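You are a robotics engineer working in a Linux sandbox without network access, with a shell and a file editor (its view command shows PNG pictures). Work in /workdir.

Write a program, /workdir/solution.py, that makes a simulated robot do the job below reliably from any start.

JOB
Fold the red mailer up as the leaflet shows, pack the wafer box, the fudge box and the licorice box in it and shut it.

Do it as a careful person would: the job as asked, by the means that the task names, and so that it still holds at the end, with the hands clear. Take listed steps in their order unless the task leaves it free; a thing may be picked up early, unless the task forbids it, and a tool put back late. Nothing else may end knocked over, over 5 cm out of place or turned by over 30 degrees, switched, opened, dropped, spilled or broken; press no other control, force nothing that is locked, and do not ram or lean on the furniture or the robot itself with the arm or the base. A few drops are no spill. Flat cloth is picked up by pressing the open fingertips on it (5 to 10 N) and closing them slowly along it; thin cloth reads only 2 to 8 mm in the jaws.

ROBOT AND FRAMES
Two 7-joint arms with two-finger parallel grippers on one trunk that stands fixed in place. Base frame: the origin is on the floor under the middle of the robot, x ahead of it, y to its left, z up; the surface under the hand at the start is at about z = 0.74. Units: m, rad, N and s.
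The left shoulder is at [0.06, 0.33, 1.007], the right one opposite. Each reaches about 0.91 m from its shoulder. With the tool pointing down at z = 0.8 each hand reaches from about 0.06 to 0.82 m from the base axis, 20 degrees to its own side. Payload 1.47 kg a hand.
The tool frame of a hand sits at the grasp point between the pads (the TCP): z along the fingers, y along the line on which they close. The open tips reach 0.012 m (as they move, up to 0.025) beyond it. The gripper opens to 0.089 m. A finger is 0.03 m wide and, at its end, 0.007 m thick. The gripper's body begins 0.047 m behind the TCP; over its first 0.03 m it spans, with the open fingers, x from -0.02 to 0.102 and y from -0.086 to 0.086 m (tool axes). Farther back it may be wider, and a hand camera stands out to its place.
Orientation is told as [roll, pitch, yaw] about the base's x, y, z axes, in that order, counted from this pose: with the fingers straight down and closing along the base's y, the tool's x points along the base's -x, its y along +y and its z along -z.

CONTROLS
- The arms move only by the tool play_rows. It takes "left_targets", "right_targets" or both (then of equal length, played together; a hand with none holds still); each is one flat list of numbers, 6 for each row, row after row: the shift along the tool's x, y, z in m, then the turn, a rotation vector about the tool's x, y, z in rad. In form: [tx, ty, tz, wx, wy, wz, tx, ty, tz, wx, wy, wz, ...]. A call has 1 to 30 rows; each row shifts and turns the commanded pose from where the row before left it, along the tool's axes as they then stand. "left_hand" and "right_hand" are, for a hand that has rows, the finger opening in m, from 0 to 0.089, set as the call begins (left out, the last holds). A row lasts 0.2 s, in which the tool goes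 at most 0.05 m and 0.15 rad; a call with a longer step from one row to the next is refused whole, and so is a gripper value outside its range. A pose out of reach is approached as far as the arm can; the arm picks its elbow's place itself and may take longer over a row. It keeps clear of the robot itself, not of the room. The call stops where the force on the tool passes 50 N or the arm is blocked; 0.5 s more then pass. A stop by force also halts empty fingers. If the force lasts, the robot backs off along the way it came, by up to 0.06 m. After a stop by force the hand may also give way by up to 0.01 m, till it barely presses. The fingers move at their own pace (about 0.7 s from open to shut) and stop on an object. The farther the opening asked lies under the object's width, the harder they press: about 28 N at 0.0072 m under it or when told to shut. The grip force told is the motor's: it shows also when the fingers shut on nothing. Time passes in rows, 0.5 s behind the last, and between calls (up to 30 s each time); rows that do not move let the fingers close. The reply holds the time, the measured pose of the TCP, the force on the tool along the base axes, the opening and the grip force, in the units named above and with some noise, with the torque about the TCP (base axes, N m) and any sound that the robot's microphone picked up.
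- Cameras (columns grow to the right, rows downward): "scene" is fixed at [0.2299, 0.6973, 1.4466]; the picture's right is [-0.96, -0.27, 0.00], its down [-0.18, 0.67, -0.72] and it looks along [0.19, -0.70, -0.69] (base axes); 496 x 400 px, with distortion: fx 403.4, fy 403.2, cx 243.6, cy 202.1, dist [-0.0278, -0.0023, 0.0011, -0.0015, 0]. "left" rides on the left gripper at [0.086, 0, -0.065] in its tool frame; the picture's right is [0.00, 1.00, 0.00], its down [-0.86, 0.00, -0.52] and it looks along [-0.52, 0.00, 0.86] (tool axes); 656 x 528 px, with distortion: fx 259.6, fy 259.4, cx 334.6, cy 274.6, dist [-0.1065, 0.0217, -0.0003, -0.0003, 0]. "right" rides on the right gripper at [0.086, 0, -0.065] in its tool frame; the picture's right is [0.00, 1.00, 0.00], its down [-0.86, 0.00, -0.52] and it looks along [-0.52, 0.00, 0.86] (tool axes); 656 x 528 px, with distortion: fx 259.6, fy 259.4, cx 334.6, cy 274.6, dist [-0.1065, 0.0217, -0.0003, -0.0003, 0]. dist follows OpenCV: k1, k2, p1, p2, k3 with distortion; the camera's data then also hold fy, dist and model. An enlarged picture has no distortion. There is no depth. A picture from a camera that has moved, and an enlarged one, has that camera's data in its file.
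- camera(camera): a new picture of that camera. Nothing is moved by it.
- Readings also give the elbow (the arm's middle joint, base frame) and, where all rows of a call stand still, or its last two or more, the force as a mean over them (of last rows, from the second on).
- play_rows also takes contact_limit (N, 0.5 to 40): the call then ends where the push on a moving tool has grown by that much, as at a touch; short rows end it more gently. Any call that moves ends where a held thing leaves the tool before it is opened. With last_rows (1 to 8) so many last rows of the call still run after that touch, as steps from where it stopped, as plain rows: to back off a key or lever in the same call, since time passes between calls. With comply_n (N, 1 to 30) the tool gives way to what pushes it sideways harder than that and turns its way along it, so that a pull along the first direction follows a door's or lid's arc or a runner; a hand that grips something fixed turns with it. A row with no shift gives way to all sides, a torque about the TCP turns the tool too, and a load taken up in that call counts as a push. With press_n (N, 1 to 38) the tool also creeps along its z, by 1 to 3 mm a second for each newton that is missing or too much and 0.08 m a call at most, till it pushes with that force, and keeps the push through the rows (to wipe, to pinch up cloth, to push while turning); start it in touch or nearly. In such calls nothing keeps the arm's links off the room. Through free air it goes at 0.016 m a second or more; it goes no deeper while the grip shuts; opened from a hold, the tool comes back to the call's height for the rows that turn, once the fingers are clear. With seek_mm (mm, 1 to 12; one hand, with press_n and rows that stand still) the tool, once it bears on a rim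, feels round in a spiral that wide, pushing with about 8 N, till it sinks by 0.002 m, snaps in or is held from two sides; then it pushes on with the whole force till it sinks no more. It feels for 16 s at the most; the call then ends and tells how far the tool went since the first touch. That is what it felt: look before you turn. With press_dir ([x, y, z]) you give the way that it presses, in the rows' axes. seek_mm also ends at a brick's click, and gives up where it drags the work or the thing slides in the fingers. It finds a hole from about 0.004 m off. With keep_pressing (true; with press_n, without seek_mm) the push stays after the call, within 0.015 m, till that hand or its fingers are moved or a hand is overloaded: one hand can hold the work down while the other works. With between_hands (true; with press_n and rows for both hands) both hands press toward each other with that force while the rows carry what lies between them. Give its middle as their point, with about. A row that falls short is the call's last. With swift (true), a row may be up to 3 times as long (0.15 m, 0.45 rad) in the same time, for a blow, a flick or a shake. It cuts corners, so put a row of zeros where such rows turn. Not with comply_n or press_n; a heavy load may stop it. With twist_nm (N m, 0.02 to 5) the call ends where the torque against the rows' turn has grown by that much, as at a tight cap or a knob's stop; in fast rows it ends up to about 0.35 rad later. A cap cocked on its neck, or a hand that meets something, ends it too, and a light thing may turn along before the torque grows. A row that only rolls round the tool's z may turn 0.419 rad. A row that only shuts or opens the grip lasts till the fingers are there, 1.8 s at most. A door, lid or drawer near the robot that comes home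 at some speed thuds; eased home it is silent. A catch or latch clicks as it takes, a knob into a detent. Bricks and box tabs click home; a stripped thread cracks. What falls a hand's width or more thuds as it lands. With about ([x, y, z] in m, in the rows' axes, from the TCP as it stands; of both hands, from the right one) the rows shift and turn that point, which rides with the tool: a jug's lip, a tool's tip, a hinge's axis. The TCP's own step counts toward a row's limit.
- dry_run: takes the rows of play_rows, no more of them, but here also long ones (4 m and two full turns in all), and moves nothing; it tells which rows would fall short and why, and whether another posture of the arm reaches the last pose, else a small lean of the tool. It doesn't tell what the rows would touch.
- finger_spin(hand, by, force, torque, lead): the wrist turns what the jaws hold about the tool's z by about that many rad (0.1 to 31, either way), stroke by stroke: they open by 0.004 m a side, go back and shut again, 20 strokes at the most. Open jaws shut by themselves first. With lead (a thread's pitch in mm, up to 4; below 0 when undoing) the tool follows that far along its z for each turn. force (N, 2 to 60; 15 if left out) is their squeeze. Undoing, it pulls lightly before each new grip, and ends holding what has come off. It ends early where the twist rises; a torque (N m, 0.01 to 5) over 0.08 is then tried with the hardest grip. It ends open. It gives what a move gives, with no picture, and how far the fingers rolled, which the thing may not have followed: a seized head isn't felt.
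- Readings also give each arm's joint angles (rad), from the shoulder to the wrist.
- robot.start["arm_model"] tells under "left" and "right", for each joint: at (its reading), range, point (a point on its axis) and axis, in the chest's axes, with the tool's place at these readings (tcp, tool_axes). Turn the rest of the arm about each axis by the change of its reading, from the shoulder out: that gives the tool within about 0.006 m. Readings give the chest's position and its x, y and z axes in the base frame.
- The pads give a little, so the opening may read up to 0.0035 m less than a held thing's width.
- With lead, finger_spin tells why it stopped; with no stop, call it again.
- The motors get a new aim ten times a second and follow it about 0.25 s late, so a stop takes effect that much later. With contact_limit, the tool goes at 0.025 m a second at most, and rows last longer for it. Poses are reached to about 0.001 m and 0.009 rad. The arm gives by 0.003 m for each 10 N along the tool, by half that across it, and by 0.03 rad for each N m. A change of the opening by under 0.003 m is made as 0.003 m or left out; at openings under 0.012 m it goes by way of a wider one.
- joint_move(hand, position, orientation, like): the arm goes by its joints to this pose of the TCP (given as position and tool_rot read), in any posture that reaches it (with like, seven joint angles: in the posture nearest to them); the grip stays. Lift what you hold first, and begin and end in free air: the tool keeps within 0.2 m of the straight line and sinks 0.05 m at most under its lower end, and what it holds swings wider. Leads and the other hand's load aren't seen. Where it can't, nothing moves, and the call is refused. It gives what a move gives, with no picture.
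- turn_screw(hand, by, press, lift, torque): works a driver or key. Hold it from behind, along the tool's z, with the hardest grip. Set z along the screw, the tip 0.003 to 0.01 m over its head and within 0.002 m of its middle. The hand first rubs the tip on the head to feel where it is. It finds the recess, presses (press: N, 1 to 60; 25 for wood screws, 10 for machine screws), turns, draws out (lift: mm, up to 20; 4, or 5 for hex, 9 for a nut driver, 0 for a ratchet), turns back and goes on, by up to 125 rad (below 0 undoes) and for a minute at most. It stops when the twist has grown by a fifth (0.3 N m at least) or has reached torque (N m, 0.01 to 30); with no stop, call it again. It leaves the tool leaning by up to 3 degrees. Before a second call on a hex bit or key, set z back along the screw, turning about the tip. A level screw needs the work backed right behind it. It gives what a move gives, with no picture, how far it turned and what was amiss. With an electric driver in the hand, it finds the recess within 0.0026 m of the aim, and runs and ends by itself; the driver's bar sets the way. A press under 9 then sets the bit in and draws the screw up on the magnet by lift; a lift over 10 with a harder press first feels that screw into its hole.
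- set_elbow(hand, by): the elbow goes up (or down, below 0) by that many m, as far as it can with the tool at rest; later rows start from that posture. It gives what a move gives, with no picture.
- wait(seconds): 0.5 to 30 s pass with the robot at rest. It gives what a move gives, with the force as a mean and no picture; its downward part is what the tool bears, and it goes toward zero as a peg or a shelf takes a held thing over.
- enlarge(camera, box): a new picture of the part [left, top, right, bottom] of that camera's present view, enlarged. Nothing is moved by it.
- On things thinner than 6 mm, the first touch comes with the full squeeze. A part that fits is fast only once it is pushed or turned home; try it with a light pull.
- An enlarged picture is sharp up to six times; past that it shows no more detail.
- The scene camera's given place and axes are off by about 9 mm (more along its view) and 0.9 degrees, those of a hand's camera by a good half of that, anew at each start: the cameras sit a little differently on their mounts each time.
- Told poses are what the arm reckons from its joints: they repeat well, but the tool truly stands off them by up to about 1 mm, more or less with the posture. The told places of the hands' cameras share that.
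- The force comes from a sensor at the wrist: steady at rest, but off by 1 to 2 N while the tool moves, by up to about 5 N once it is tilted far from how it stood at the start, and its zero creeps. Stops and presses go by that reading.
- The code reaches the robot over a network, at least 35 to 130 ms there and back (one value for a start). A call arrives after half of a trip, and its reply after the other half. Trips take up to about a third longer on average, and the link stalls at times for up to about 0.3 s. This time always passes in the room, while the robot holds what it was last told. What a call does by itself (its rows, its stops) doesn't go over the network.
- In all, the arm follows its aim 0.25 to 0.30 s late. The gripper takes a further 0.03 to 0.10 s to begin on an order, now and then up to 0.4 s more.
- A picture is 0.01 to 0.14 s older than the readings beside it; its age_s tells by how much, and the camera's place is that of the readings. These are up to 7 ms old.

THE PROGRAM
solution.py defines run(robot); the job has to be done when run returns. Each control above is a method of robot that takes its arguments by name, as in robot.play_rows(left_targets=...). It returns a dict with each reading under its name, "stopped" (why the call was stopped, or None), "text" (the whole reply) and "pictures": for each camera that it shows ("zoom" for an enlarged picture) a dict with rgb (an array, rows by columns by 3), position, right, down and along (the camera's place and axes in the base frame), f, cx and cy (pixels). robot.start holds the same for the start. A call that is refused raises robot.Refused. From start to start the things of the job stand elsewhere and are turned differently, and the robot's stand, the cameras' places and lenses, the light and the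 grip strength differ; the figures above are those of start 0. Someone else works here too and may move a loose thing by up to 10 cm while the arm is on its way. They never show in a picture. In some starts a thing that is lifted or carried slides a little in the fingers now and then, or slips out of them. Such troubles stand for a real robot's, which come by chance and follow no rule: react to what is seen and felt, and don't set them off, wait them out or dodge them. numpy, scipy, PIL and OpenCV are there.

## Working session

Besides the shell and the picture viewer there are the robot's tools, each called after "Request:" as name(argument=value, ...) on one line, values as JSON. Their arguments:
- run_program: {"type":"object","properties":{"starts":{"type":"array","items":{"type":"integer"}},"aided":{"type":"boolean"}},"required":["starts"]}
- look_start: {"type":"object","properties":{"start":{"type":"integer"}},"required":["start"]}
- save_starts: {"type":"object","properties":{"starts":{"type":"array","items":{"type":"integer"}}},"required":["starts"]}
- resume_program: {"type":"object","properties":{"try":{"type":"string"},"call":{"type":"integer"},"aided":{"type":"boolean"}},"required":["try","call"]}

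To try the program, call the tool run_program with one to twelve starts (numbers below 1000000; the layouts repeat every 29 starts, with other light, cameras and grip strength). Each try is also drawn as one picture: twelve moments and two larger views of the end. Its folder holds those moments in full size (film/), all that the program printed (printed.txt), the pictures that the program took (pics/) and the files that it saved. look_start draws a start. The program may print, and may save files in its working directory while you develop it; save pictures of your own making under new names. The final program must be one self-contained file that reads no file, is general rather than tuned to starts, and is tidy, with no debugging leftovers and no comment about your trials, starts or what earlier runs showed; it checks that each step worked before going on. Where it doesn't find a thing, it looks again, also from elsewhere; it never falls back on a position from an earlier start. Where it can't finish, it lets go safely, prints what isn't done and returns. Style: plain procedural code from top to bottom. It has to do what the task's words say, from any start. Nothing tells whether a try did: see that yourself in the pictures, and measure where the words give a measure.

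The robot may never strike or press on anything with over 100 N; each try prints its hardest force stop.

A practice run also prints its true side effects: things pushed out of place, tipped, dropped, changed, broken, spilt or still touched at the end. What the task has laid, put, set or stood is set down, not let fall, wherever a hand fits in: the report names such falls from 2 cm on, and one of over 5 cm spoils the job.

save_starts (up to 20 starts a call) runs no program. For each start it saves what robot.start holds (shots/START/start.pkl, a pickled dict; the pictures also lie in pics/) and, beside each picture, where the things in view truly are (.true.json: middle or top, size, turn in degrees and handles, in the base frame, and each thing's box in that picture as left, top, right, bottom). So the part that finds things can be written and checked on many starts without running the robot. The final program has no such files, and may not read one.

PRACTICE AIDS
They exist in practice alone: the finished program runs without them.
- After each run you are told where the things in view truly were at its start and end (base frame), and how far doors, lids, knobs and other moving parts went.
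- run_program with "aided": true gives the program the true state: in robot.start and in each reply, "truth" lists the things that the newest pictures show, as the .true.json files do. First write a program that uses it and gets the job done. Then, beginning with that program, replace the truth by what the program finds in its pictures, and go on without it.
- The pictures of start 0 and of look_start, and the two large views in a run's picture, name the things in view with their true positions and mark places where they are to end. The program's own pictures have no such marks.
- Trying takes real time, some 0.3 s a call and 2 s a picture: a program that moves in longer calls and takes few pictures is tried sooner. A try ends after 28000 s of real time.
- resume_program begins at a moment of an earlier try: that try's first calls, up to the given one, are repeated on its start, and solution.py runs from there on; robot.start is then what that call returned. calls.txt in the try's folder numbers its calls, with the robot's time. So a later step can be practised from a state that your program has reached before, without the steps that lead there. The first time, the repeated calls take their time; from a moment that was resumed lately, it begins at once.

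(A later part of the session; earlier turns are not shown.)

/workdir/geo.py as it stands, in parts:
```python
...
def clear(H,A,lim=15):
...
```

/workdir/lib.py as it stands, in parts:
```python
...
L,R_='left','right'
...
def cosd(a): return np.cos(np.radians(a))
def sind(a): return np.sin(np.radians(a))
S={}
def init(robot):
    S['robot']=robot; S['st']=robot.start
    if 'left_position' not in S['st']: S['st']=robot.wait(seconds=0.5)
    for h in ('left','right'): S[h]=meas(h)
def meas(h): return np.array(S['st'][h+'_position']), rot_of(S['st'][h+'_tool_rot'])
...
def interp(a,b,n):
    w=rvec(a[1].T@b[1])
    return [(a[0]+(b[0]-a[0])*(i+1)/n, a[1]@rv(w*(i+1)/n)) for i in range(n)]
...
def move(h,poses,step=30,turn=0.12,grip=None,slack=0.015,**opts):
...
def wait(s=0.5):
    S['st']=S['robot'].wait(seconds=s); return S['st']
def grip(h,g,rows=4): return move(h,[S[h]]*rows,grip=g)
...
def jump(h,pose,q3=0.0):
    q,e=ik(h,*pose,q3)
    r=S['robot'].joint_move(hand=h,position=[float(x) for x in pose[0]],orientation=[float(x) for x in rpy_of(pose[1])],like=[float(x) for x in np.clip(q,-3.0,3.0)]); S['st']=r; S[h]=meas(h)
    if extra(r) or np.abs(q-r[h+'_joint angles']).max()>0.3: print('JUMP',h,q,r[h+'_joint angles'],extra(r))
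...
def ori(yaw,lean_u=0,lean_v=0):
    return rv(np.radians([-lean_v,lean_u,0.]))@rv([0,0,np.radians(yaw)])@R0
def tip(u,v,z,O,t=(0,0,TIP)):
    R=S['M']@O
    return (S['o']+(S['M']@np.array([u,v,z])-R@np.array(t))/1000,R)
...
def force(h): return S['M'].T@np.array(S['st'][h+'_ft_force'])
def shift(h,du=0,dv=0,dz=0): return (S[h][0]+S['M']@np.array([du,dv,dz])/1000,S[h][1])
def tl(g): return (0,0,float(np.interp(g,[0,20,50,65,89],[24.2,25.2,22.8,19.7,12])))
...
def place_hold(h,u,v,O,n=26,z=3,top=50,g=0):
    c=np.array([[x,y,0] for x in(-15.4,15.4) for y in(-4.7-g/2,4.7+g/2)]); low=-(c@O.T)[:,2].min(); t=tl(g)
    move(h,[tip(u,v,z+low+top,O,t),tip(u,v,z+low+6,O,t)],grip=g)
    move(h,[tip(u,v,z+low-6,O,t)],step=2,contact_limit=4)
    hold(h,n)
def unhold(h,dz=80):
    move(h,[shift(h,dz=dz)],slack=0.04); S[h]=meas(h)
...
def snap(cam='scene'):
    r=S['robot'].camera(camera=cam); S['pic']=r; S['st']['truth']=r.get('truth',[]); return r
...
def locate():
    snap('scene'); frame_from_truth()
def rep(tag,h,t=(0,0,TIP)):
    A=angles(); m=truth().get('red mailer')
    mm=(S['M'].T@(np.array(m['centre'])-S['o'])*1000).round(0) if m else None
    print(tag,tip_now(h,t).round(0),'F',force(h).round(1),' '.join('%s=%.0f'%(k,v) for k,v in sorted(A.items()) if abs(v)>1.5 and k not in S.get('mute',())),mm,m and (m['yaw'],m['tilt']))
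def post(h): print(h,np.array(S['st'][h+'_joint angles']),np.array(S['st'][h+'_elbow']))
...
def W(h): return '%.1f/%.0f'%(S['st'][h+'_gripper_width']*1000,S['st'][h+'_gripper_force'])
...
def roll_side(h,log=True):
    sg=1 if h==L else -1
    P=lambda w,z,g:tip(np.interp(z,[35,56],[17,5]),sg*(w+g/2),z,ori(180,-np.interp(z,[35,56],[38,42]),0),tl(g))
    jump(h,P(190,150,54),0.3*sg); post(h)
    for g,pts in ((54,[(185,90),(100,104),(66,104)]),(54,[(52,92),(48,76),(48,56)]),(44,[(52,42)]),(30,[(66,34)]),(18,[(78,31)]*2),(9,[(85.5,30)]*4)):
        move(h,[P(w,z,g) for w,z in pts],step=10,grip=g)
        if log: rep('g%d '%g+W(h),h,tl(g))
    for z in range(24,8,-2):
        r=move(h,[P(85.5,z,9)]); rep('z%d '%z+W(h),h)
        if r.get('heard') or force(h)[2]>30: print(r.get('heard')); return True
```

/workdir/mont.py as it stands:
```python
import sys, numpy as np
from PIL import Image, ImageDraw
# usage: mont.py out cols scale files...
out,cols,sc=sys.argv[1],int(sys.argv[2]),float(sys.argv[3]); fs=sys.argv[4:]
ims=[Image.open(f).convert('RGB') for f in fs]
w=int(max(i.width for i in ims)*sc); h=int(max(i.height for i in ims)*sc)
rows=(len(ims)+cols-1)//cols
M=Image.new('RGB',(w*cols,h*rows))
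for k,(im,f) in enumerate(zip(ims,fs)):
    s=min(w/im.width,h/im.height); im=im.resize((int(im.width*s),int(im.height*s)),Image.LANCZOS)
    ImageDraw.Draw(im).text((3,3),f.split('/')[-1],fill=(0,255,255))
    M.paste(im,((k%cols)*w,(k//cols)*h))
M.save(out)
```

Request:
resume_program(try="059_start4", call=132, aided=true)

```text
start 4: the program ran to its end; ended at 404 s after 60 calls; force stops 0; side effects: treat box is still touched; treat box right side is still touched; treat box right roll is still touched; picture: runs/069_start4/film.png
truly, at the start (base frame, m): red mailer middle [0.41, 0.077, 0.741], turned -91.0 degrees; wafer box middle [0.384, -0.244, 0.758], turned 83.0 degrees; red mailer inside top [0.414, 0.077, 0.743], turned -91.0 degrees; fudge box middle [0.469, -0.247, 0.759], turned 88.0 degrees; licorice box middle [0.554, -0.25, 0.758], turned 93.0 degrees; red mailer back wall middle [0.493, 0.075, 0.741], turned to -0.0 degrees (shut 90.0, open 0.0); treat board middle [0.469, -0.247, 0.744], turned 88.0 degrees; red mailer left back ear middle [0.495, 0.187, 0.741], turned to 0.0 degrees (shut 90.0, open 0.0); red mailer left outer wall middle [0.413, 0.202, 0.741], turned to -0.0 degrees (shut 90.0, open 0.0); red mailer lid middle [0.575, 0.073, 0.741], turned to -0.0 degrees (shut 90.0, open 0.0); red mailer front wall middle [0.328, 0.079, 0.741], turned to 0.0 degrees (shut 90.0, open 0.0); red mailer right back ear middle [0.489, -0.038, 0.741], turned to 0.0 degrees (shut 90.0, open 0.0); red mailer right outer wall middle [0.407, -0.048, 0.741], turned to -0.0 degrees (shut 90.0, open 0.0); red mailer left wall top middle [0.414, 0.237, 0.741], turned to -0.0 degrees (shut 90.0, open 0.0); red mailer left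 lid wing middle [0.577, 0.178, 0.741], turned to 0.0 degrees (shut 90.0, open 0.0); red mailer left front ear middle [0.331, 0.191, 0.741], turned to -0.0 degrees (shut 90.0, open 0.0)
truly, at the end (base frame, m): red mailer middle [0.427, 0.13, 0.741], turned -93.0 degrees; wafer box middle [0.384, -0.244, 0.758], turned 83.0 degrees; red mailer inside top [0.431, 0.129, 0.743], turned -93.0 degrees; fudge box middle [0.469, -0.247, 0.759], turned 88.0 degrees; licorice box middle [0.554, -0.25, 0.758], turned 93.0 degrees; red mailer right inner wall middle [0.423, 0.043, 0.774], turned to 93.4 degrees (shut 90.0, open 0.0); red mailer right outer wall middle [0.422, 0.037, 0.773], turned to 90.1 degrees (shut 90.0, open 0.0); red mailer right wall top middle [0.423, 0.04, 0.805], turned to 87.0 degrees (shut 90.0, open 0.0); red mailer right front ear middle [0.393, 0.041, 0.772], turned to 89.6 degrees (shut 90.0, open 0.0); red mailer right back ear middle [0.452, 0.038, 0.772], turned to 89.6 degrees (shut 90.0, open 0.0); red mailer left front ear middle [0.402, 0.219, 0.772], turned to 94.3 degrees (shut 90.0, open 0.0); red mailer left back ear middle [0.461, 0.216, 0.772], turned to 93.8 degrees (shut 90.0, open 0.0); red mailer left outer wall middle [0.433, 0.244, 0.765], turned to 47.8 degrees (shut 90.0, open 0.0); red mailer front wall middle [0.375, 0.132, 0.773], turned to 88.7 degrees (shut 90.0, open 0.0); red mailer back wall middle [0.479, 0.127, 0.773], turned to 88.5 degrees (shut 90.0, open 0.0); red mailer left wall top middle [0.434, 0.267, 0.791], turned to 1.1 degrees (shut 90.0, open 0.0)
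truly, parts that move: red mailer back wall turns from 90 (shut) to 0 (open) degrees: -0 at the start, -0 to 88.5 on the way, 88.5 at the end; red mailer left back ear turns from 90 (shut) to 0 (open) degrees: 0 at the start, 0 to 93.9 on the way, 93.8 at the end; red mailer left outer wall turns from 90 (shut) to 0 (open) degrees: -0 at the start, -0 to 90.4 on the way, 47.8 at the end; red mailer lid turns from 90 (shut) to 0 (open) degrees: -0 at the start, -0.8 to -0 on the way, -0.7 at the end; red mailer front wall turns from 90 (shut) to 0 (open) degrees: 0 at the start, 0 to 90.9 on the way, 88.7 at the end; red mailer right back ear turns from 90 (shut) to 0 (open) degrees: 0 at the start, 0 to 95.7 on the way, 89.6 at the end; red mailer right outer wall turns from 90 (shut) to 0 (open) degrees: -0 at the start, -0 to 90.1 on the way, 90.1 at the end; red mailer left wall top turns from 90 (shut) to 0 (open) degrees: -0 at the start, -0 to 13.7 on the way, 1.1 at the end
Linner=58 Louter=52 Ltop=7 [0. 0. 1.] (-93.0, 0)
a105 [-17.  62.  99.] F [1.9 1.3 3.7] Linner=79 Louter=90 Ltop=12 [0. 0. 1.] (-93.0, 0)
side rest [-16. 211. 146.] F [-0.2  1.2  0.1] Linner=44 [0. 0. 1.] (-93.0, 0)
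frame 0.426 0.128 -3.0
r0 63.2 z0 0.6 lifted [   0. -216.   35.] F [ -1.  -12.1   5.5] Rinner=19 Rtop=13 [1. 2. 1.] (-93.0, 0)
v200 [   0. -193.   51.] F [ 0.4 -1.9  0.3] Rinner=44 Router=3 Rtop=13 [1. 2. 1.] (-93.0, 0)
v184 [  -1. -176.   50.] F [ 0.1 -1.3  0.8] Rinner=59 Router=4 Rtop=13 [1. 2. 1.] (-93.0, 0)
v166 [  -0. -159.   46.] F [ 0.6 -2.1  0.6] Rinner=76 Router=6 Rtop=12 [1. 2. 1.] (-93.0, 0)
v186 [  -8. -179.   44.] F [ 1.  -0.4 -1.5] Rinner=49 Router=7 Rtop=5 [1. 2. 1.] (-93.0, 0)
v184 [  -8. -177.   41.] F [ 2.8 -1.1 -1.9] Rinner=50 Router=7 Rtop=5 [1. 2. 1.] (-93.0, 0)
a45 [ -17. -158.   76.] F [ 2.7 -1.5 -2.2] Rinner=58 Router=22 Rtop=7 [1. 2. 1.] (-93.0, 0)
a75 [ -18. -113.  103.] F [ 3.1 -1.4 -1.5] Rinner=61 Router=48 Rtop=8 [1. 2. 1.] (-93.0, 0)
a105 [-18. -60. 105.] F [ 3.5 -0.8  0.4] Rinner=74 Router=84 Rtop=11 [1. 2. 1.] (-93.0, 0)
side rest [ -17. -209.  151.] F [ 2.8 -0.4 -2. ] Rinner=40 [1. 2. 1.] (-93.0, 0)
right [ 0.55 -0.07 -0.43  2.63  1.41  1.06 -2.5 ] [ 0.1  -0.33  1.3 ]
right [ 0.98 -0.27 -0.23  2.66 -1.29  0.58  1.87] [ 0.05 -0.36  1.3 ]
g54 54.0/0 [  3. -93. 104.] F [ 0.1 -0.7 -1.3] Rinner=50 [1. 2. 1.] (-93.0, 0)
g54 54.0/0 [  4. -76.  56.] F [-0.8 -0.3 -0.4] Rinner=111 [1. 2. 1.] (-93.0, 0)
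g44 44.4/1 [ 12. -75.  42.] F [-0.6  0.6 -0.5] Rinner=127 [1. 2. 1.] (-93.0, 0)
g30 30.7/1 [ 15. -79.  35.] F [-1.8  1.8  0.4] Rinner=140 [1. 2. 1.] (-93.0, 0)
g18 20.4/6 [ 15. -83.  33.] F [ 0.7  6.7 -0.1] Rinner=133 [1. 2. 1.] (-93.0, 0)
g9 12.6/8 [ 15. -87.  30.] F [-0.4  5.8 -1.5] Rinner=125 [1. 2. 1.] (-93.0, 0)
z24 10.7/5 [ 15. -87.  29.] F [-1.6  2.   7. ] Rinner=123 [1. 2. 1.] (-93.0, 0)
z22 10.0/3 [ 15. -88.  26.] F [-0.7  3.   3.3] Rinner=121 [1. 2. 1.] (-93.0, 0)
z20 9.6/3 [ 15. -88.  25.] F [-2.2  1.   6.9] Rinner=120 [1. 2. 1.] (-93.0, 0)
z18 9.6/2 [ 15. -88.  24.] F [-3.1 -0.1 10.1] Rinner=119 [1. 2. 1.] (-93.0, 0)
z16 9.6/2 [ 15. -88.  23.] F [-3.7 -0.7 12.9] Rinner=111 [1. 2. 1.] (-93.0, 0)
TEXT heard: click
z14 9.6/2 [ 15. -88.  22.] F [-6.5 -3.1 15.5] Rinner=96 [1. 2. 1.] (-93.0, 0)
z12 10.0/3 [ 15. -88.  21.] F [-7.4 -4.6 19.6] Rinner=95 [1. 2. 1.] (-93.0, 0)
z10 10.0/4 [ 16. -88.  21.] F [-7.7 -5.3 22. ] Rinner=94 [1. 2. 1.] (-93.0, 0)
right [ 1.06  0.39 -0.16  2.23 -1.33  0.48  2.18] [ 0.15 -0.2   1.26]
```

```bash
cd /workdir
sed -i "s/if r.get('heard') or force(h)\[2\]>30: print(r.get('heard')); return True/if 'click' in r['text'] or force(h)[2]>30: print(repr(r.get('heard'))); return True/" lib.py
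cat > e1.py <<'EOF'
def run(robot):
    init(robot); locate(); S['mute']=('Rbe','Rfe','Lbe','Lfe','front','back')
    move(R_,[shift(R_,dz=2)]*3,grip=3); rep('pinch '+W(R_),R_)
    unhold(L,130); move(L,[shift(L,dv=150)]); S['mute']+=('Router','Rinner','Rtop')
    roll_side(L); post(L)
    move(L,[shift(L,dz=-3)]); rep('more',L)
    for h in (L,R_):
        S[h]=meas(h); grip(h,24); move(h,[shift(h,du=-40,dz=70)],slack=0.04); move(h,[shift(h,du=-30,dz=60,dv=80 if h==L else -80)],slack=0.04)
    S['mute']=(); snap(); rep('end',L); snap(L); snap(R_)
EOF
cat lib.py e1.py > solution.py; tail -2 runs/069_start4/calls.txt
```

```text
191 403.3 s play_rows
192 404.2 s play_rows
```

Request:
resume_program(try="069_start4", call=192, aided=true)

```text
start 4: the program ran to its end; ended at 442 s after 28 calls; force stops 0; side effects: none; picture: runs/070_start4/film.png
truly, at the start (base frame, m): red mailer middle [0.41, 0.077, 0.741], turned -91.0 degrees; wafer box middle [0.384, -0.244, 0.758], turned 83.0 degrees; red mailer inside top [0.414, 0.077, 0.743], turned -91.0 degrees; fudge box middle [0.469, -0.247, 0.759], turned 88.0 degrees; licorice box middle [0.554, -0.25, 0.758], turned 93.0 degrees; red mailer back wall middle [0.493, 0.075, 0.741], turned to -0.0 degrees (shut 90.0, open 0.0); treat board middle [0.469, -0.247, 0.744], turned 88.0 degrees; red mailer left back ear middle [0.495, 0.187, 0.741], turned to 0.0 degrees (shut 90.0, open 0.0); red mailer left outer wall middle [0.413, 0.202, 0.741], turned to -0.0 degrees (shut 90.0, open 0.0); red mailer lid middle [0.575, 0.073, 0.741], turned to -0.0 degrees (shut 90.0, open 0.0); red mailer front wall middle [0.328, 0.079, 0.741], turned to 0.0 degrees (shut 90.0, open 0.0);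 red mailer right back ear middle [0.489, -0.038, 0.741], turned to 0.0 degrees (shut 90.0, open 0.0); red mailer right outer wall middle [0.407, -0.048, 0.741], turned to -0.0 degrees (shut 90.0, open 0.0); red mailer left wall top middle [0.414, 0.237, 0.741], turned to -0.0 degrees (shut 90.0, open 0.0); red mailer left lid wing middle [0.577, 0.178, 0.741], turned to 0.0 degrees (shut 90.0, open 0.0); red mailer left front ear middle [0.331, 0.191, 0.741], turned to -0.0 degrees (shut 90.0, open 0.0)
truly, at the end (base frame, m): red mailer middle [0.43, 0.131, 0.741], turned -93.0 degrees; wafer box middle [0.384, -0.244, 0.758], turned 83.0 degrees; red mailer inside top [0.434, 0.131, 0.743], turned -93.0 degrees; fudge box middle [0.469, -0.247, 0.759], turned 88.0 degrees; licorice box middle [0.554, -0.25, 0.758], turned 93.0 degrees; red mailer left wall top middle [0.434, 0.221, 0.805], turned to 89.2 degrees (shut 90.0, open 0.0); red mailer left lid wing middle [0.489, 0.233, 0.854], turned to -1.3 degrees (shut 90.0, open 0.0); red mailer right wall top middle [0.425, 0.041, 0.804], turned to 91.3 degrees (shut 90.0, open 0.0); red mailer right lid wing middle [0.479, 0.024, 0.854], turned to -1.3 degrees (shut 90.0, open 0.0); red mailer left front ear middle [0.405, 0.223, 0.772], turned to 89.4 degrees (shut 90.0, open 0.0); red mailer left outer wall middle [0.434, 0.225, 0.773], turned to 89.6 degrees (shut 90.0, open 0.0); red mailer right front ear middle [0.396, 0.043, 0.772], turned to 89.4 degrees (shut 90.0, open 0.0); red mailer left inner wall middle [0.434, 0.218, 0.774], turned to 90.1 degrees (shut 90.0, open 0.0); red mailer right outer wall middle [0.425, 0.038, 0.773], turned to 89.6 degrees (shut 90.0, open 0.0); red mailer right inner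 wall middle [0.426, 0.045, 0.774], turned to 88.1 degrees (shut 90.0, open 0.0); red mailer left back ear middle [0.464, 0.22, 0.772], turned to 89.4 degrees (shut 90.0, open 0.0)
truly, parts that move: red mailer back wall turns from 90 (shut) to 0 (open) degrees: -0 at the start, -0 to 89.2 on the way, 89.2 at the end; red mailer left back ear turns from 90 (shut) to 0 (open) degrees: 0 at the start, 0 to 93.9 on the way, 89.4 at the end; red mailer left outer wall turns from 90 (shut) to 0 (open) degrees: -0 at the start, -0 to 90.5 on the way, 89.6 at the end; red mailer lid turns from 90 (shut) to 0 (open) degrees: -0 at the start, -0.8 to -0 on the way, -0.7 at the end; red mailer front wall turns from 90 (shut) to 0 (open) degrees: 0 at the start, 0 to 90.9 on the way, 89.2 at the end; red mailer right back ear turns from 90 (shut) to 0 (open) degrees: 0 at the start, 0 to 95.7 on the way, 89.4 at the end; red mailer right outer wall turns from 90 (shut) to 0 (open) degrees: -0 at the start, -0 to 90.5 on the way, 89.6 at the end; red mailer left wall top turns from 90 (shut) to 0 (open) degrees: -0 at the start, -0 to 90.4 on the way, 89.2 at the end
frame 0.427 0.129 -3.0
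pinch 9.6/16 [ 15. -90.  21.] F [-8.3 -5.9 24.9] Louter=48 Rinner=89 Router=90 Rtop=91 [0. 0. 1.] (-93.0, 0)
left [-0.1  -0.47  0.33  2.87  1.74  0.02 -1.53] [-0.03  0.3   1.29]
g54 54.0/0 [  4.  94. 103.] F [-0.5  1.   0.6] Linner=55 Louter=90 Ltop=5 [2. 2. 2.] (-92.0, 0)
g54 54.0/1 [ 4. 76. 55.] F [-0.5  0.1  1.4] Linner=110 Louter=90 Ltop=11 [2. 2. 2.] (-92.0, 0)
g44 44.4/1 [12. 75. 42.] F [-1.   1.1  1.8] Linner=124 Louter=90 Ltop=10 [2. 2. 2.] (-92.0, 0)
g30 30.0/2 [16. 82. 34.] F [-1.7  1.9  3.5] Linner=140 Louter=90 Ltop=10 [2. 2. 1.] (-93.0, 0)
g18 21.5/10 [16. 86. 32.] F [-1.  -0.5  4.2] Linner=134 Louter=90 Ltop=28 [2. 2. 1.] (-93.0, 0)
g9 14.1/11 [16. 90. 30.] F [-2.4 -0.6  2.7] Linner=127 Louter=90 Ltop=46 [2. 2. 1.] (-93.0, 0)
z24 11.1/7 [16. 91. 27.] F [-1.3  0.9 10.4] Linner=123 Louter=90 Ltop=53 [2. 2. 1.] (-93.0, 0)
z22 10.7/4 [16. 92. 24.] F [-1.7  0.8  8.9] Linner=122 Louter=90 Ltop=56 [2. 2. 1.] (-93.0, 0)
z20 10.4/4 [16. 92. 24.] F [-2.7  0.7 13.6] Linner=120 Louter=90 Ltop=58 [2. 2. 1.] (-93.0, 0)
z18 10.0/3 [16. 92. 23.] F [-2.6  0.7 17.2] Linner=119 Louter=90 Ltop=60 [2. 2. 1.] (-93.0, 0)
z16 10.0/4 [16. 92. 22.] F [-2.8  0.1 19.6] Linner=109 Louter=90 Ltop=70 [2. 2. 1.] (-93.0, 0)
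TEXT heard: click
z14 10.0/4 [16. 92. 21.] F [-3.2 -0.5 21.9] Linner=98 Louter=90 Ltop=81 [2. 2. 1.] (-93.0, 0)
'click'
left [-1.26 -0.59  1.9   2.61  2.62  0.2  -1.81] [0.05 0.15 1.24]
more [17. 92. 20.] F [-5.1 -1.  29.4] Linner=90 Louter=90 Ltop=90 [3. 2. 2.] (-93.0, 0)
end [-54. 172. 138.] F [-0.4  0.3  0.1] Lbe=89 Lfe=89 Linner=90 Louter=90 Ltop=89 Rfe=89 Rinner=88 Router=90 Rtop=91 [3. 2. 1.] (-93.0, 0)
```

```bash
cd /workdir
tail -3 runs/070_start4/calls.txt; ls runs/070_start4/pics | tail -4; python mont.py tmp/m.png 3 1 $(ls runs/070_start4/pics/*.png | tail -3)
```

```text
218 441.5 s camera
219 441.6 s camera
220 441.8 s camera
261_left.json
261_left.png
262_right.json
262_right.png
```

View /workdir/tmp/m.png

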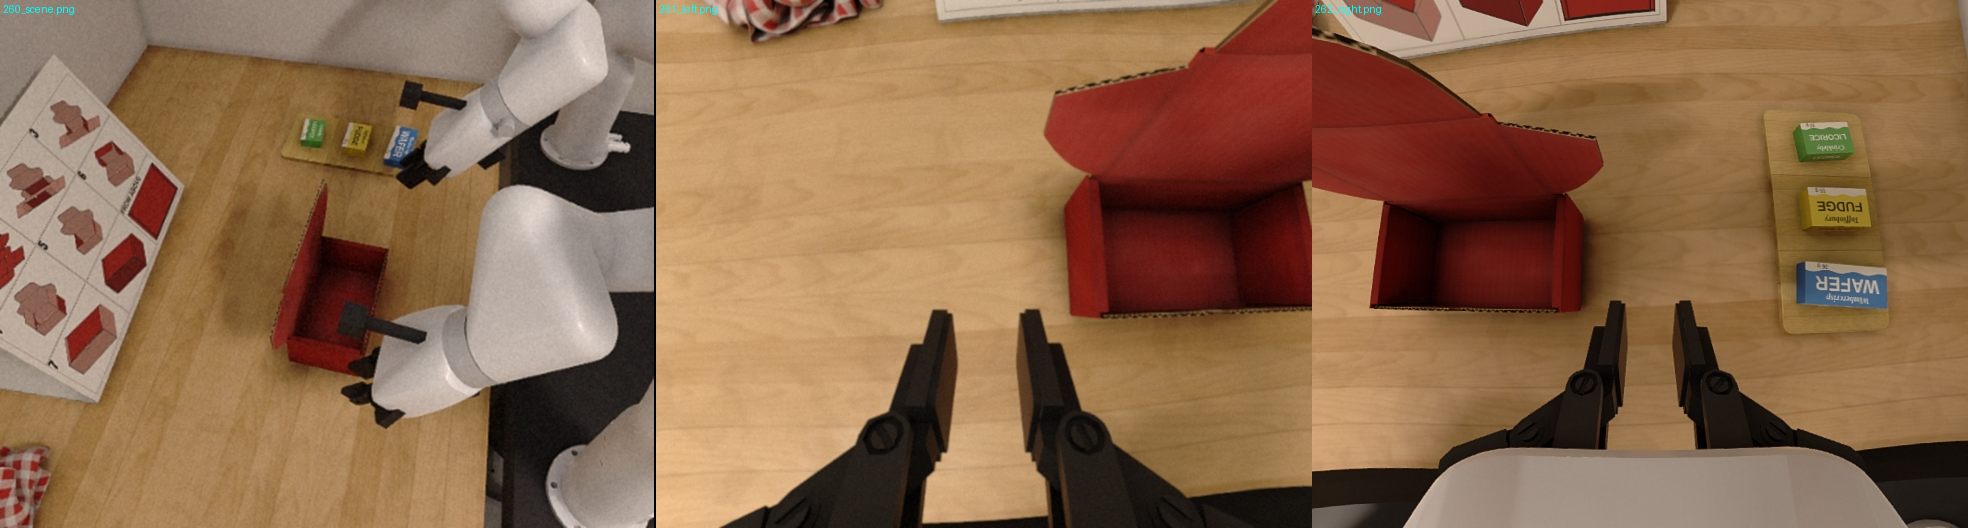

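View /workdir/tmp/leaf.png

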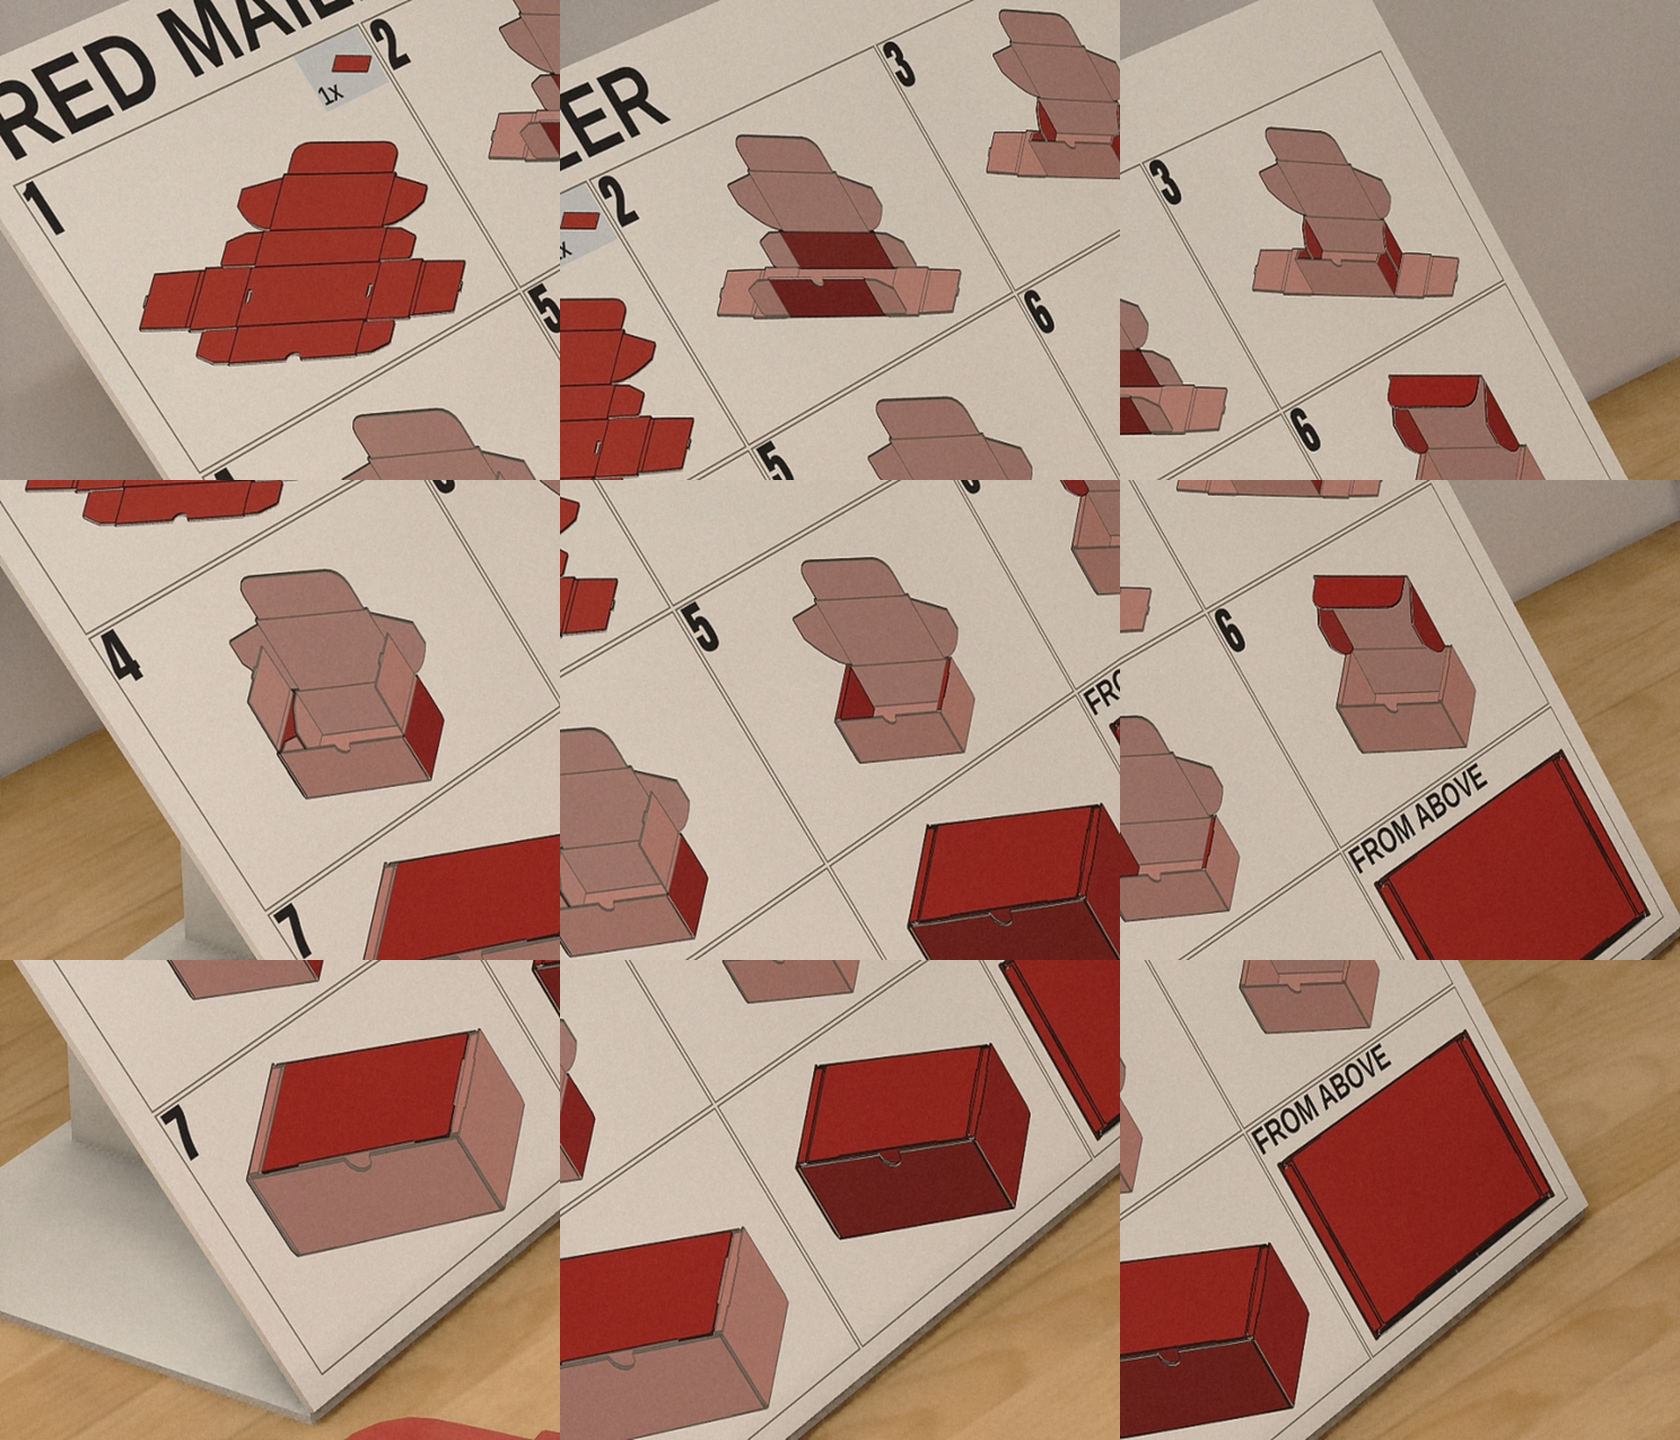

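```bash
cd /workdir && cat >> lib.py <<'EOF'
def rim_hold(h,n=24):
    sg=1 if h==L else -1; O=ori(-90*sg,0,15*sg)
    jump(h,tip(-30,125*sg,170,O),0.5*sg); place_hold(h,-22,103.4*sg,O,n,z=60,top=50,g=34)
def wing(h,gmin=10,dwell=3,log=True):
    sg=1 if h==L else -1; O=ori(90*sg,0,sg*64)
    P=lambda w,v,g,dz=0:tip(52.5-(w-g/2),sg*v,132+dz,O,(15.4,0,tl(g)[2]))
    jump(h,P(-25,175,50,25),0 if h==L else -0.6); post(h)
    move(h,[P(-25,160,50),P(-25,120,50)],grip=50)
    for pts in (((10,118),),((30,102),(37,82),(37,75))):
        move(h,[P(w,v,50) for w,v in pts],step=8)
        if log: rep('w',h)
    for g,v in ((35,64),(25,58),(17,56),(gmin,56)):
        move(h,[P(g+0.5,v,g)]*2,grip=g)
        if log: rep('g'+W(h),h)
    wait(dwell); rep('shut '+W(h),h)
    move(h,[P(26,64,32),P(32,77,32),P(32,102,32),P(32,170,32,25)],step=12,grip=32); rep('wing rest',h)
def tuck(h,gmin=8,dwell=30,log=True):
    O=ori(180); A=lambda t,d=0:tip(52.5-55.6*sind(t),0,164.6+55.6*cosd(t)+1.5*sind(t)-d,O)
    jump(h,A(15,-40)); post(h); move(h,[A(15,-8)],grip=0); move(h,[A(15,10)],step=1,contact_limit=2); rep('touch',h)
    for T in ((18,24,32),(45,60),(75,88)):
        move(h,[A(t,np.interp(t,[18,60],[3,0.5])) for t in T],step=5); rep('t%d'%T[-1],h)
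    move(h,[tip(6,0,145,O),tip(10,0,130,O)],step=8); rep('down',h); wait(3)
    move(h,[tip(6,0,150,O),tip(0,0,215,O)]); rep('rest',h)
    O=ori(90 if h==L else -90); P=lambda w,z,g:tip(52.5-w+g/2,0,z,O,tl(g))
    move(h,[P(40,215,52)],grip=52,turn=0.14); move(h,[P(40,170,52),P(38,135,52)],step=10); rep('in',h)
    for g in (36,26,17,gmin):
        move(h,[P(g-1.5,132,g)]*2,grip=g); rep('g'+W(h),h)
    wait(dwell); rep('shut '+W(h),h)
    move(h,[P(30,140,36),P(38,160,36),P(38,215,36)],grip=36,step=12); rep('tuck rest',h)
EOF
cat > e1.py <<'EOF'
def run(robot):
    init(robot); locate(); S['mute']=('Rbe','Rfe','Lbe','Lfe','front','back','Router','Rinner','Rtop','Louter','Linner','Ltop')
    rim_hold(R_); post(R_); locate(); move(L,[shift(L,dz=120)],grip=0)
    tuck(L); move(L,[shift(L,dv=150,dz=20)]); wing(L); snap()
EOF
cat lib.py e1.py > solution.py
```

```text
(no output)
```

Request:
resume_program(try="070_start4", call=217, aided=true)

```text
start 4: the program ran to its end; ended at 535 s after 36 calls; force stops 0; side effects: treat box right side is still touched; treat box right roll is still touched; picture: runs/071_start4/film.png
truly, at the start (base frame, m): red mailer middle [0.41, 0.077, 0.741], turned -91.0 degrees; wafer box middle [0.384, -0.244, 0.758], turned 83.0 degrees; red mailer inside top [0.414, 0.077, 0.743], turned -91.0 degrees; fudge box middle [0.469, -0.247, 0.759], turned 88.0 degrees; licorice box middle [0.554, -0.25, 0.758], turned 93.0 degrees; red mailer back wall middle [0.493, 0.075, 0.741], turned to -0.0 degrees (shut 90.0, open 0.0); treat board middle [0.469, -0.247, 0.744], turned 88.0 degrees; red mailer left back ear middle [0.495, 0.187, 0.741], turned to 0.0 degrees (shut 90.0, open 0.0); red mailer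 left outer wall middle [0.413, 0.202, 0.741], turned to -0.0 degrees (shut 90.0, open 0.0); red mailer lid middle [0.575, 0.073, 0.741], turned to -0.0 degrees (shut 90.0, open 0.0); red mailer front wall middle [0.328, 0.079, 0.741], turned to 0.0 degrees (shut 90.0, open 0.0); red mailer right back ear middle [0.489, -0.038, 0.741], turned to 0.0 degrees (shut 90.0, open 0.0); red mailer right outer wall middle [0.407, -0.048, 0.741], turned to -0.0 degrees (shut 90.0, open 0.0); red mailer left wall top middle [0.414, 0.237, 0.741], turned to -0.0 degrees (shut 90.0, open 0.0); red mailer left lid wing middle [0.577, 0.178, 0.741], turned to 0.0 degrees (shut 90.0, open 0.0); red mailer left front ear middle [0.331, 0.191, 0.741], turned to -0.0 degrees (shut 90.0, open 0.0)
truly, at the end (base frame, m): red mailer middle [0.431, 0.133, 0.741], turned -92.0 degrees; wafer box middle [0.384, -0.244, 0.758], turned 83.0 degrees; red mailer inside top [0.435, 0.133, 0.743], turned -92.0 degrees; fudge box middle [0.469, -0.247, 0.759], turned 88.0 degrees; licorice box middle [0.554, -0.25, 0.758], turned 93.0 degrees; red mailer right wall top middle [0.427, 0.044, 0.804], turned to 91.2 degrees (shut 90.0, open 0.0); red mailer right outer wall middle [0.427, 0.04, 0.773], turned to 90.4 degrees (shut 90.0, open 0.0); red mailer right inner wall middle [0.427, 0.047, 0.774], turned to 88.1 degrees (shut 90.0, open 0.0); red mailer right back ear middle [0.456, 0.042, 0.771], turned to 90.3 degrees (shut 90.0, open 0.0); red mailer right lid wing middle [0.478, 0.026, 0.854], turned to -1.3 degrees (shut 90.0, open 0.0); red mailer left lid wing middle [0.462, 0.212, 0.854], turned to 95.3 degrees (shut 90.0, open 0.0); red mailer front wall middle [0.379, 0.135,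 0.773], turned to 89.4 degrees (shut 90.0, open 0.0); red mailer lid middle [0.482, 0.131, 0.854], turned to -0.0 degrees (shut 90.0, open 0.0); red mailer tuck flap middle [0.454, 0.132, 0.898], turned to 102.6 degrees (shut 90.0, open 0.0); red mailer back wall middle [0.482, 0.131, 0.773], turned to 90.3 degrees (shut 90.0, open 0.0); red mailer left wall top middle [0.435, 0.223, 0.805], turned to 89.2 degrees (shut 90.0, open 0.0)
truly, parts that move: red mailer back wall turns from 90 (shut) to 0 (open) degrees: -0 at the start, -0 to 90.3 on the way, 90.3 at the end; red mailer left back ear turns from 90 (shut) to 0 (open) degrees: 0 at the start, 0 to 93.8 on the way, 89.5 at the end; red mailer left outer wall turns from 90 (shut) to 0 (open) degrees: -0 at the start, -0 to 90.5 on the way, 89.6 at the end; red mailer lid turns from 90 (shut) to 0 (open) degrees: -0 at the start, -1.1 to 4 on the way, -0 at the end; red mailer front wall turns from 90 (shut) to 0 (open) degrees: 0 at the start, 0 to 89.4 on the way, 89.4 at the end; red mailer right back ear turns from 90 (shut) to 0 (open) degrees: 0 at the start, 0 to 90.3 on the way, 90.3 at the end; red mailer right outer wall turns from 90 (shut) to 0 (open) degrees: -0 at the start, -0 to 90.4 on the way, 90.4 at the end; red mailer left wall top turns from 90 (shut) to 0 (open) degrees: -0 at the start, -0 to 90.4 on the way, 89.2 at the end
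frame 0.430 0.131 -2.9
right [ 1.14  0.21 -0.37  2.3   0.6   0.5   1.89] [ 0.12 -0.24  1.28]
frame 0.430 0.132 -3.0
left [ 0.41 -0.08  0.04  1.97  0.    1.25  0.4 ] [0.09 0.32 1.3 ]
touch [ 38.   0. 220.] F [-0.6  0.4  0.1] tuck=16 [0. 0. 1.] (-93.0, 0)
t32 [ 24.  -0. 215.] F [-1.3  2.4  6.9] tuck=29 [0. 0. 1.] (-93.0, 0)
t60 [  5.  -1. 196.] F [-2.2  3.1  5.1] tuck=59 [0. 0. 1.] (-93.0, 0)
t88 [ -4.  -1. 169.] F [-2.   0.1  3.3] tuck=88 [0. 0. 1.] (-93.0, 0)
down [ 11.  -2. 132.] F [-1.9  0.9  3.5] tuck=141 [0. 0. 1.] (-93.0, 0)
rest [  0.  -1. 215.] F [-0.3  0.7 -0.2] tuck=81 [0. 0. 1.] (-93.0, 0)
in [ 41.  -1. 133.] F [-1.1  0.   2.7] lid=4 tuck=129 [0. 0. 1.] (-93.0, 0)
g35.5/0 [ 35.  -1. 131.] F [-1.4  1.   1.7] lid=2 tuck=135 [0. 0. 1.] (-93.0, 0)
g26.6/2 [ 41.  -1. 132.] F [-1.5  0.2  0.3] tuck=144 [0. 0. 1.] (-93.0, 0)
g18.1/3 [ 46.  -1. 132.] F [-1.5  0.9  0.2] tuck=155 [0. 0. 1.] (-93.0, 0)
g9.2/3 [ 50.  -1. 132.] F [-1.4  0.5  2. ] tuck=169 [0. 0. 1.] (-93.0, 0)
shut 9.2/3 [ 50.  -1. 132.] F [-0.6  1.1  2.4] tuck=169 [1. 0. 1.] (-93.0, 0)
tuck rest [ 33.  -1. 214.] F [-0.5  0.6 -0.1] tuck=103 [1. 0. 1.] (-93.0, 0)
left [-0.43  0.51  0.01  1.84  0.93  1.55 -2.45] [0.23 0.41 1.24]
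w [ 68. 123. 118.] F [1.7 1.3 0.2] Lw=19 Rw=-3 lid=4 [-0.  1.  2.] (-92.0, 0)
w [ 41.  80. 118.] F [0.9 3.5 0.1] Lw=105 Rw=-2 lid=3 tuck=103 [-0.  1.  2.] (-92.0, 1)
g34.8/0 [ 35.  71. 119.] F [0.2 2.7 0.1] Lw=122 tuck=103 [-0.  1.  2.] (-92.0, 0)
g25.2/0 [ 40.  65. 119.] F [-0.5  2.7  0.5] Lw=138 tuck=103 [1. 1. 2.] (-92.0, 0)
g17.8/1 [ 45.  64. 120.] F [-0.4  3.4  0.3] Lw=150 tuck=103 [1. 1. 2.] (-92.0, 0)
g9.6/1 [ 48.  63. 119.] F [-0.2  2.5  0.2] Lw=165 tuck=103 [1. 1. 2.] (-92.0, 0)
shut 9.6/1 [ 48.  63. 119.] F [ 0.1  2.  -0.3] Lw=165 tuck=103 [1. 1. 2.] (-92.0, 0)
wing rest [ 37. 176. 144.] F [0.1 1.  0.4] Lw=95 tuck=103 [1. 1. 1.] (-92.0, 0)
```

```bash
cd /workdir
cat >> lib.py <<'EOF'
def shut(h,log=True):
    sg=1 if h==L else -1; v=15*sg; yaw=-90*sg
    def P(lam,lean,g,s=36.6):
        c=np.array([51.5-(100-s)*sind(lam)+1.5*cosd(lam),64.6+(100-s)*cosd(lam)+1.5*sind(lam)])-g/2*np.array([cosd(lean),sind(lean)])
        return tip(c[0],v,c[1],ori(yaw,-lean,0),tl(g))
    jump(h,P(-3,0,64,-50),0.3*sg); post(h)
    move(h,[P(-3,0,64,-20),P(-3,0,64,20)],grip=64)
    for g,A in ((64,((10,0,22),(25,0,26),(38,8,30))),(40,((40,10,34),)*3),(40,((50,20,36.6),(57,27,36.6))),(40,((61,31,36.6),)),(40,((66,36,36.6),)),(40,((67,18,36.6),(68,0,36.6))),(58,((70,0,36),(72,0,34),(74,0,32))),(58,((82,0,30),))):
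        move(h,[P(l,a,g,s) for l,a,s in A],step=6,grip=g)
        if log: rep('lam%d'%A[-1][0],h)
    for l in (86,88,90,92,94,96):
        r=move(h,[P(l,0,58,28)]); rep('lam%d'%l,h)
        if force(h)[2]>15: break
    move(h,[shift(h,dz=60)]); wait(3); snap(); rep('up',h)
EOF
cat > e1.py <<'EOF'
def run(robot):
    init(robot); locate(); S['mute']=('Rbe','Rfe','Lbe','Lfe','front','back','Router','Rinner','Rtop','Louter','Linner','Ltop')
    unhold(R_,60); move(R_,[shift(R_,dv=-100,dz=40)]); move(L,[shift(L,dv=40,dz=40)])
    rim_hold(L); post(L); locate()
    wing(R_,log=False); move(R_,[shift(R_,dv=-20,dz=100)]); shut(R_); post(R_); snap(R_)
    unhold(L,60); wait(10); snap(); rep('end',L)
EOF
cat lib.py e1.py > solution.py; tail -1 runs/071_start4/calls.txt
```

```text
253 534.9 s camera
```

Request:
resume_program(try="071_start4", call=253, aided=true)

```text
start 4: the program ran to its end; ended at 619 s after 45 calls; force stops 0; side effects: none; picture: runs/072_start4/film.png
truly, at the start (base frame, m): red mailer middle [0.41, 0.077, 0.741], turned -91.0 degrees; wafer box middle [0.384, -0.244, 0.758], turned 83.0 degrees; red mailer inside top [0.414, 0.077, 0.743], turned -91.0 degrees; fudge box middle [0.469, -0.247, 0.759], turned 88.0 degrees; licorice box middle [0.554, -0.25, 0.758], turned 93.0 degrees; red mailer back wall middle [0.493, 0.075, 0.741], turned to -0.0 degrees (shut 90.0, open 0.0); treat board middle [0.469, -0.247, 0.744], turned 88.0 degrees; red mailer left back ear middle [0.495, 0.187, 0.741], turned to 0.0 degrees (shut 90.0, open 0.0); red mailer left outer wall middle [0.413, 0.202, 0.741], turned to -0.0 degrees (shut 90.0, open 0.0); red mailer lid middle [0.575, 0.073, 0.741], turned to -0.0 degrees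 (shut 90.0, open 0.0); red mailer front wall middle [0.328, 0.079, 0.741], turned to 0.0 degrees (shut 90.0, open 0.0); red mailer right back ear middle [0.489, -0.038, 0.741], turned to 0.0 degrees (shut 90.0, open 0.0); red mailer right outer wall middle [0.407, -0.048, 0.741], turned to -0.0 degrees (shut 90.0, open 0.0); red mailer left wall top middle [0.414, 0.237, 0.741], turned to -0.0 degrees (shut 90.0, open 0.0); red mailer left lid wing middle [0.577, 0.178, 0.741], turned to 0.0 degrees (shut 90.0, open 0.0); red mailer left front ear middle [0.331, 0.191, 0.741], turned to -0.0 degrees (shut 90.0, open 0.0)
truly, at the end (base frame, m): red mailer middle [0.43, 0.128, 0.741], turned -94.0 degrees; red mailer inside top [0.434, 0.128, 0.743], turned -94.0 degrees; fudge box middle [0.469, -0.247, 0.759], turned 88.0 degrees; licorice box middle [0.554, -0.25, 0.758], turned 93.0 degrees; red mailer tuck flap middle [0.388, 0.131, 0.825], turned to 106.3 degrees (shut 90.0, open 0.0); red mailer lid middle [0.437, 0.128, 0.828], turned to 60.6 degrees (shut 90.0, open 0.0); red mailer left lid wing middle [0.431, 0.208, 0.808], turned to 95.7 degrees (shut 90.0, open 0.0); red mailer left wall top middle [0.436, 0.218, 0.805], turned to 89.1 degrees (shut 90.0, open 0.0); red mailer front wall middle [0.379, 0.131, 0.773], turned to 89.4 degrees (shut 90.0, open 0.0); red mailer right lid wing middle [0.421, 0.047, 0.808], turned to 91.0 degrees (shut 90.0, open 0.0); red mailer left front ear middle [0.407, 0.22, 0.772], turned to 89.4 degrees (shut 90.0, open 0.0); red mailer left outer wall middle [0.436, 0.221, 0.773], turned to 89.6 degrees (shut 90.0, open 0.0); red mailer right wall top middle [0.425, 0.038, 0.804], turned to 91.2 degrees (shut 90.0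, open 0.0); red mailer right front ear middle [0.396, 0.04, 0.772], turned to 89.5 degrees (shut 90.0, open 0.0); red mailer right inner wall middle [0.425, 0.042, 0.774], turned to 88.2 degrees (shut 90.0, open 0.0); red mailer right outer wall middle [0.425, 0.035, 0.773], turned to 89.6 degrees (shut 90.0, open 0.0)
truly, parts that move: red mailer back wall turns from 90 (shut) to 0 (open) degrees: -0 at the start, -0 to 90.3 on the way, 90.2 at the end; red mailer left back ear turns from 90 (shut) to 0 (open) degrees: 0 at the start, 0 to 90 on the way, 89.5 at the end; red mailer left outer wall turns from 90 (shut) to 0 (open) degrees: -0 at the start, -0 to 90.4 on the way, 89.6 at the end; red mailer lid turns from 90 (shut) to 0 (open) degrees: -0 at the start, -1.1 to 91.5 on the way, 60.6 at the end; red mailer front wall turns from 90 (shut) to 0 (open) degrees: 0 at the start, 0 to 89.5 on the way, 89.4 at the end; red mailer right back ear turns from 90 (shut) to 0 (open) degrees: 0 at the start, 0 to 90.3 on the way, 89.5 at the end; red mailer right outer wall turns from 90 (shut) to 0 (open) degrees: -0 at the start, -0 to 90.4 on the way, 89.6 at the end; red mailer left wall top turns from 90 (shut) to 0 (open) degrees: -0 at the start, -0 to 89.2 on the way, 89.1 at the end
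frame 0.431 0.133 -2.2
left [-0.45 -0.1   0.59  2.61  0.55  0.67  1.22] [0.09 0.31 1.3 ]
frame 0.429 0.129 -3.1
right [ 0.65  0.33 -0.55  2.2   1.52  1.24 -2.41] [ 0.18 -0.27  1.27]
shut 10.4/2 [ 48. -63. 119.] F [ 2.9 -1.4 -1.9] Lw=96 Rw=158 [ 1. -1.  5.] (-93.0, 2)
wing rest [  37. -176.  143.] F [ 2.8 -0.  -1.8] Lw=96 Rw=91 tuck=102 [ 1. -1.  2.] (-93.0, 1)
right [ 1.07  0.44 -0.3   1.45  0.13  1.26  2.38] [ 0.15 -0.19  1.25]
lam38 [-23. -15. 114.] F [1.4 0.1 2.5] Lw=96 Rw=91 lid=35 tuck=101 [ 1. -1.  1.] (-94.0, 0)
lam40 [-11. -15. 114.] F [0.  1.6 1.5] Lw=96 Rw=91 lid=38 tuck=112 [ 1. -1.  1.] (-94.0, 0)
lam57 [-18. -16.  92.] F [1.9 1.2 0.5] Lw=96 Rw=91 lid=54 tuck=117 [ 1. -1.  1.] (-94.0, 0)
lam61 [-21. -16.  87.] F [1.2 1.2 0.2] Lw=96 Rw=91 lid=59 tuck=116 [ 1. -1.  1.] (-94.0, 0)
lam66 [-22. -16.  80.] F [0.7 1.  0.4] Lw=96 Rw=91 lid=63 tuck=117 [ 1. -1.  1.] (-94.0, 0)
lam68 [-27. -15.  91.] F [ 1.1 -0.4  2.4] Lw=96 Rw=91 lid=65 tuck=106 [ 1. -1.  2.] (-94.0, 0)
lam74 [-42. -16.  84.] F [ 2.7 -0.2  1.6] Lw=96 Rw=91 lid=70 tuck=104 [ 1. -1.  2.] (-94.0, 0)
lam82 [-47. -15.  74.] F [1.9 0.1 2. ] Lw=96 Rw=91 lid=80 tuck=101 [ 1. -1.  2.] (-94.0, 0)
lam86 [-49. -15.  70.] F [ 1.7 -0.2  2.4] Lw=96 Rw=91 lid=84 tuck=101 [ 1. -1.  1.] (-94.0, 0)
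lam88 [-50. -15.  67.] F [1.  0.5 2.1] Lw=96 Rw=91 lid=85 tuck=101 [ 1. -1.  1.] (-94.0, 0)
lam90 [-50. -15.  65.] F [ 0.7 -0.1  2.9] Lw=96 Rw=91 lid=88 tuck=101 [ 1. -1.  1.] (-94.0, 0)
lam92 [-50. -15.  62.] F [0.7 0.2 2.1] Lw=96 lid=90 tuck=101 [ 1. -1.  1.] (-94.0, 0)
lam94 [-50. -15.  60.] F [0.5 0.5 3. ] Lw=96 lid=92 tuck=100 [ 1. -1.  1.] (-94.0, 0)
lam96 [-49. -15.  59.] F [ 0.9 -1.2  6.5] Lw=96 lid=92 tuck=100 [ 1. -1.  1.] (-94.0, 0)
up [-50. -16. 116.] F [0.1 0.2 0. ] Lw=96 Rw=91 lid=61 tuck=106 [ 1. -1.  2.] (-94.0, 1)
right [ 1.43  0.4  -0.53  1.84  0.24  0.97  2.42] [ 0.11 -0.18  1.26]
end [-20. 109. 120.] F [-0.5  0.5  0.1] Lw=96 Rw=91 lid=61 tuck=106 [ 1. -1.  1.] (-94.0, 0)
```

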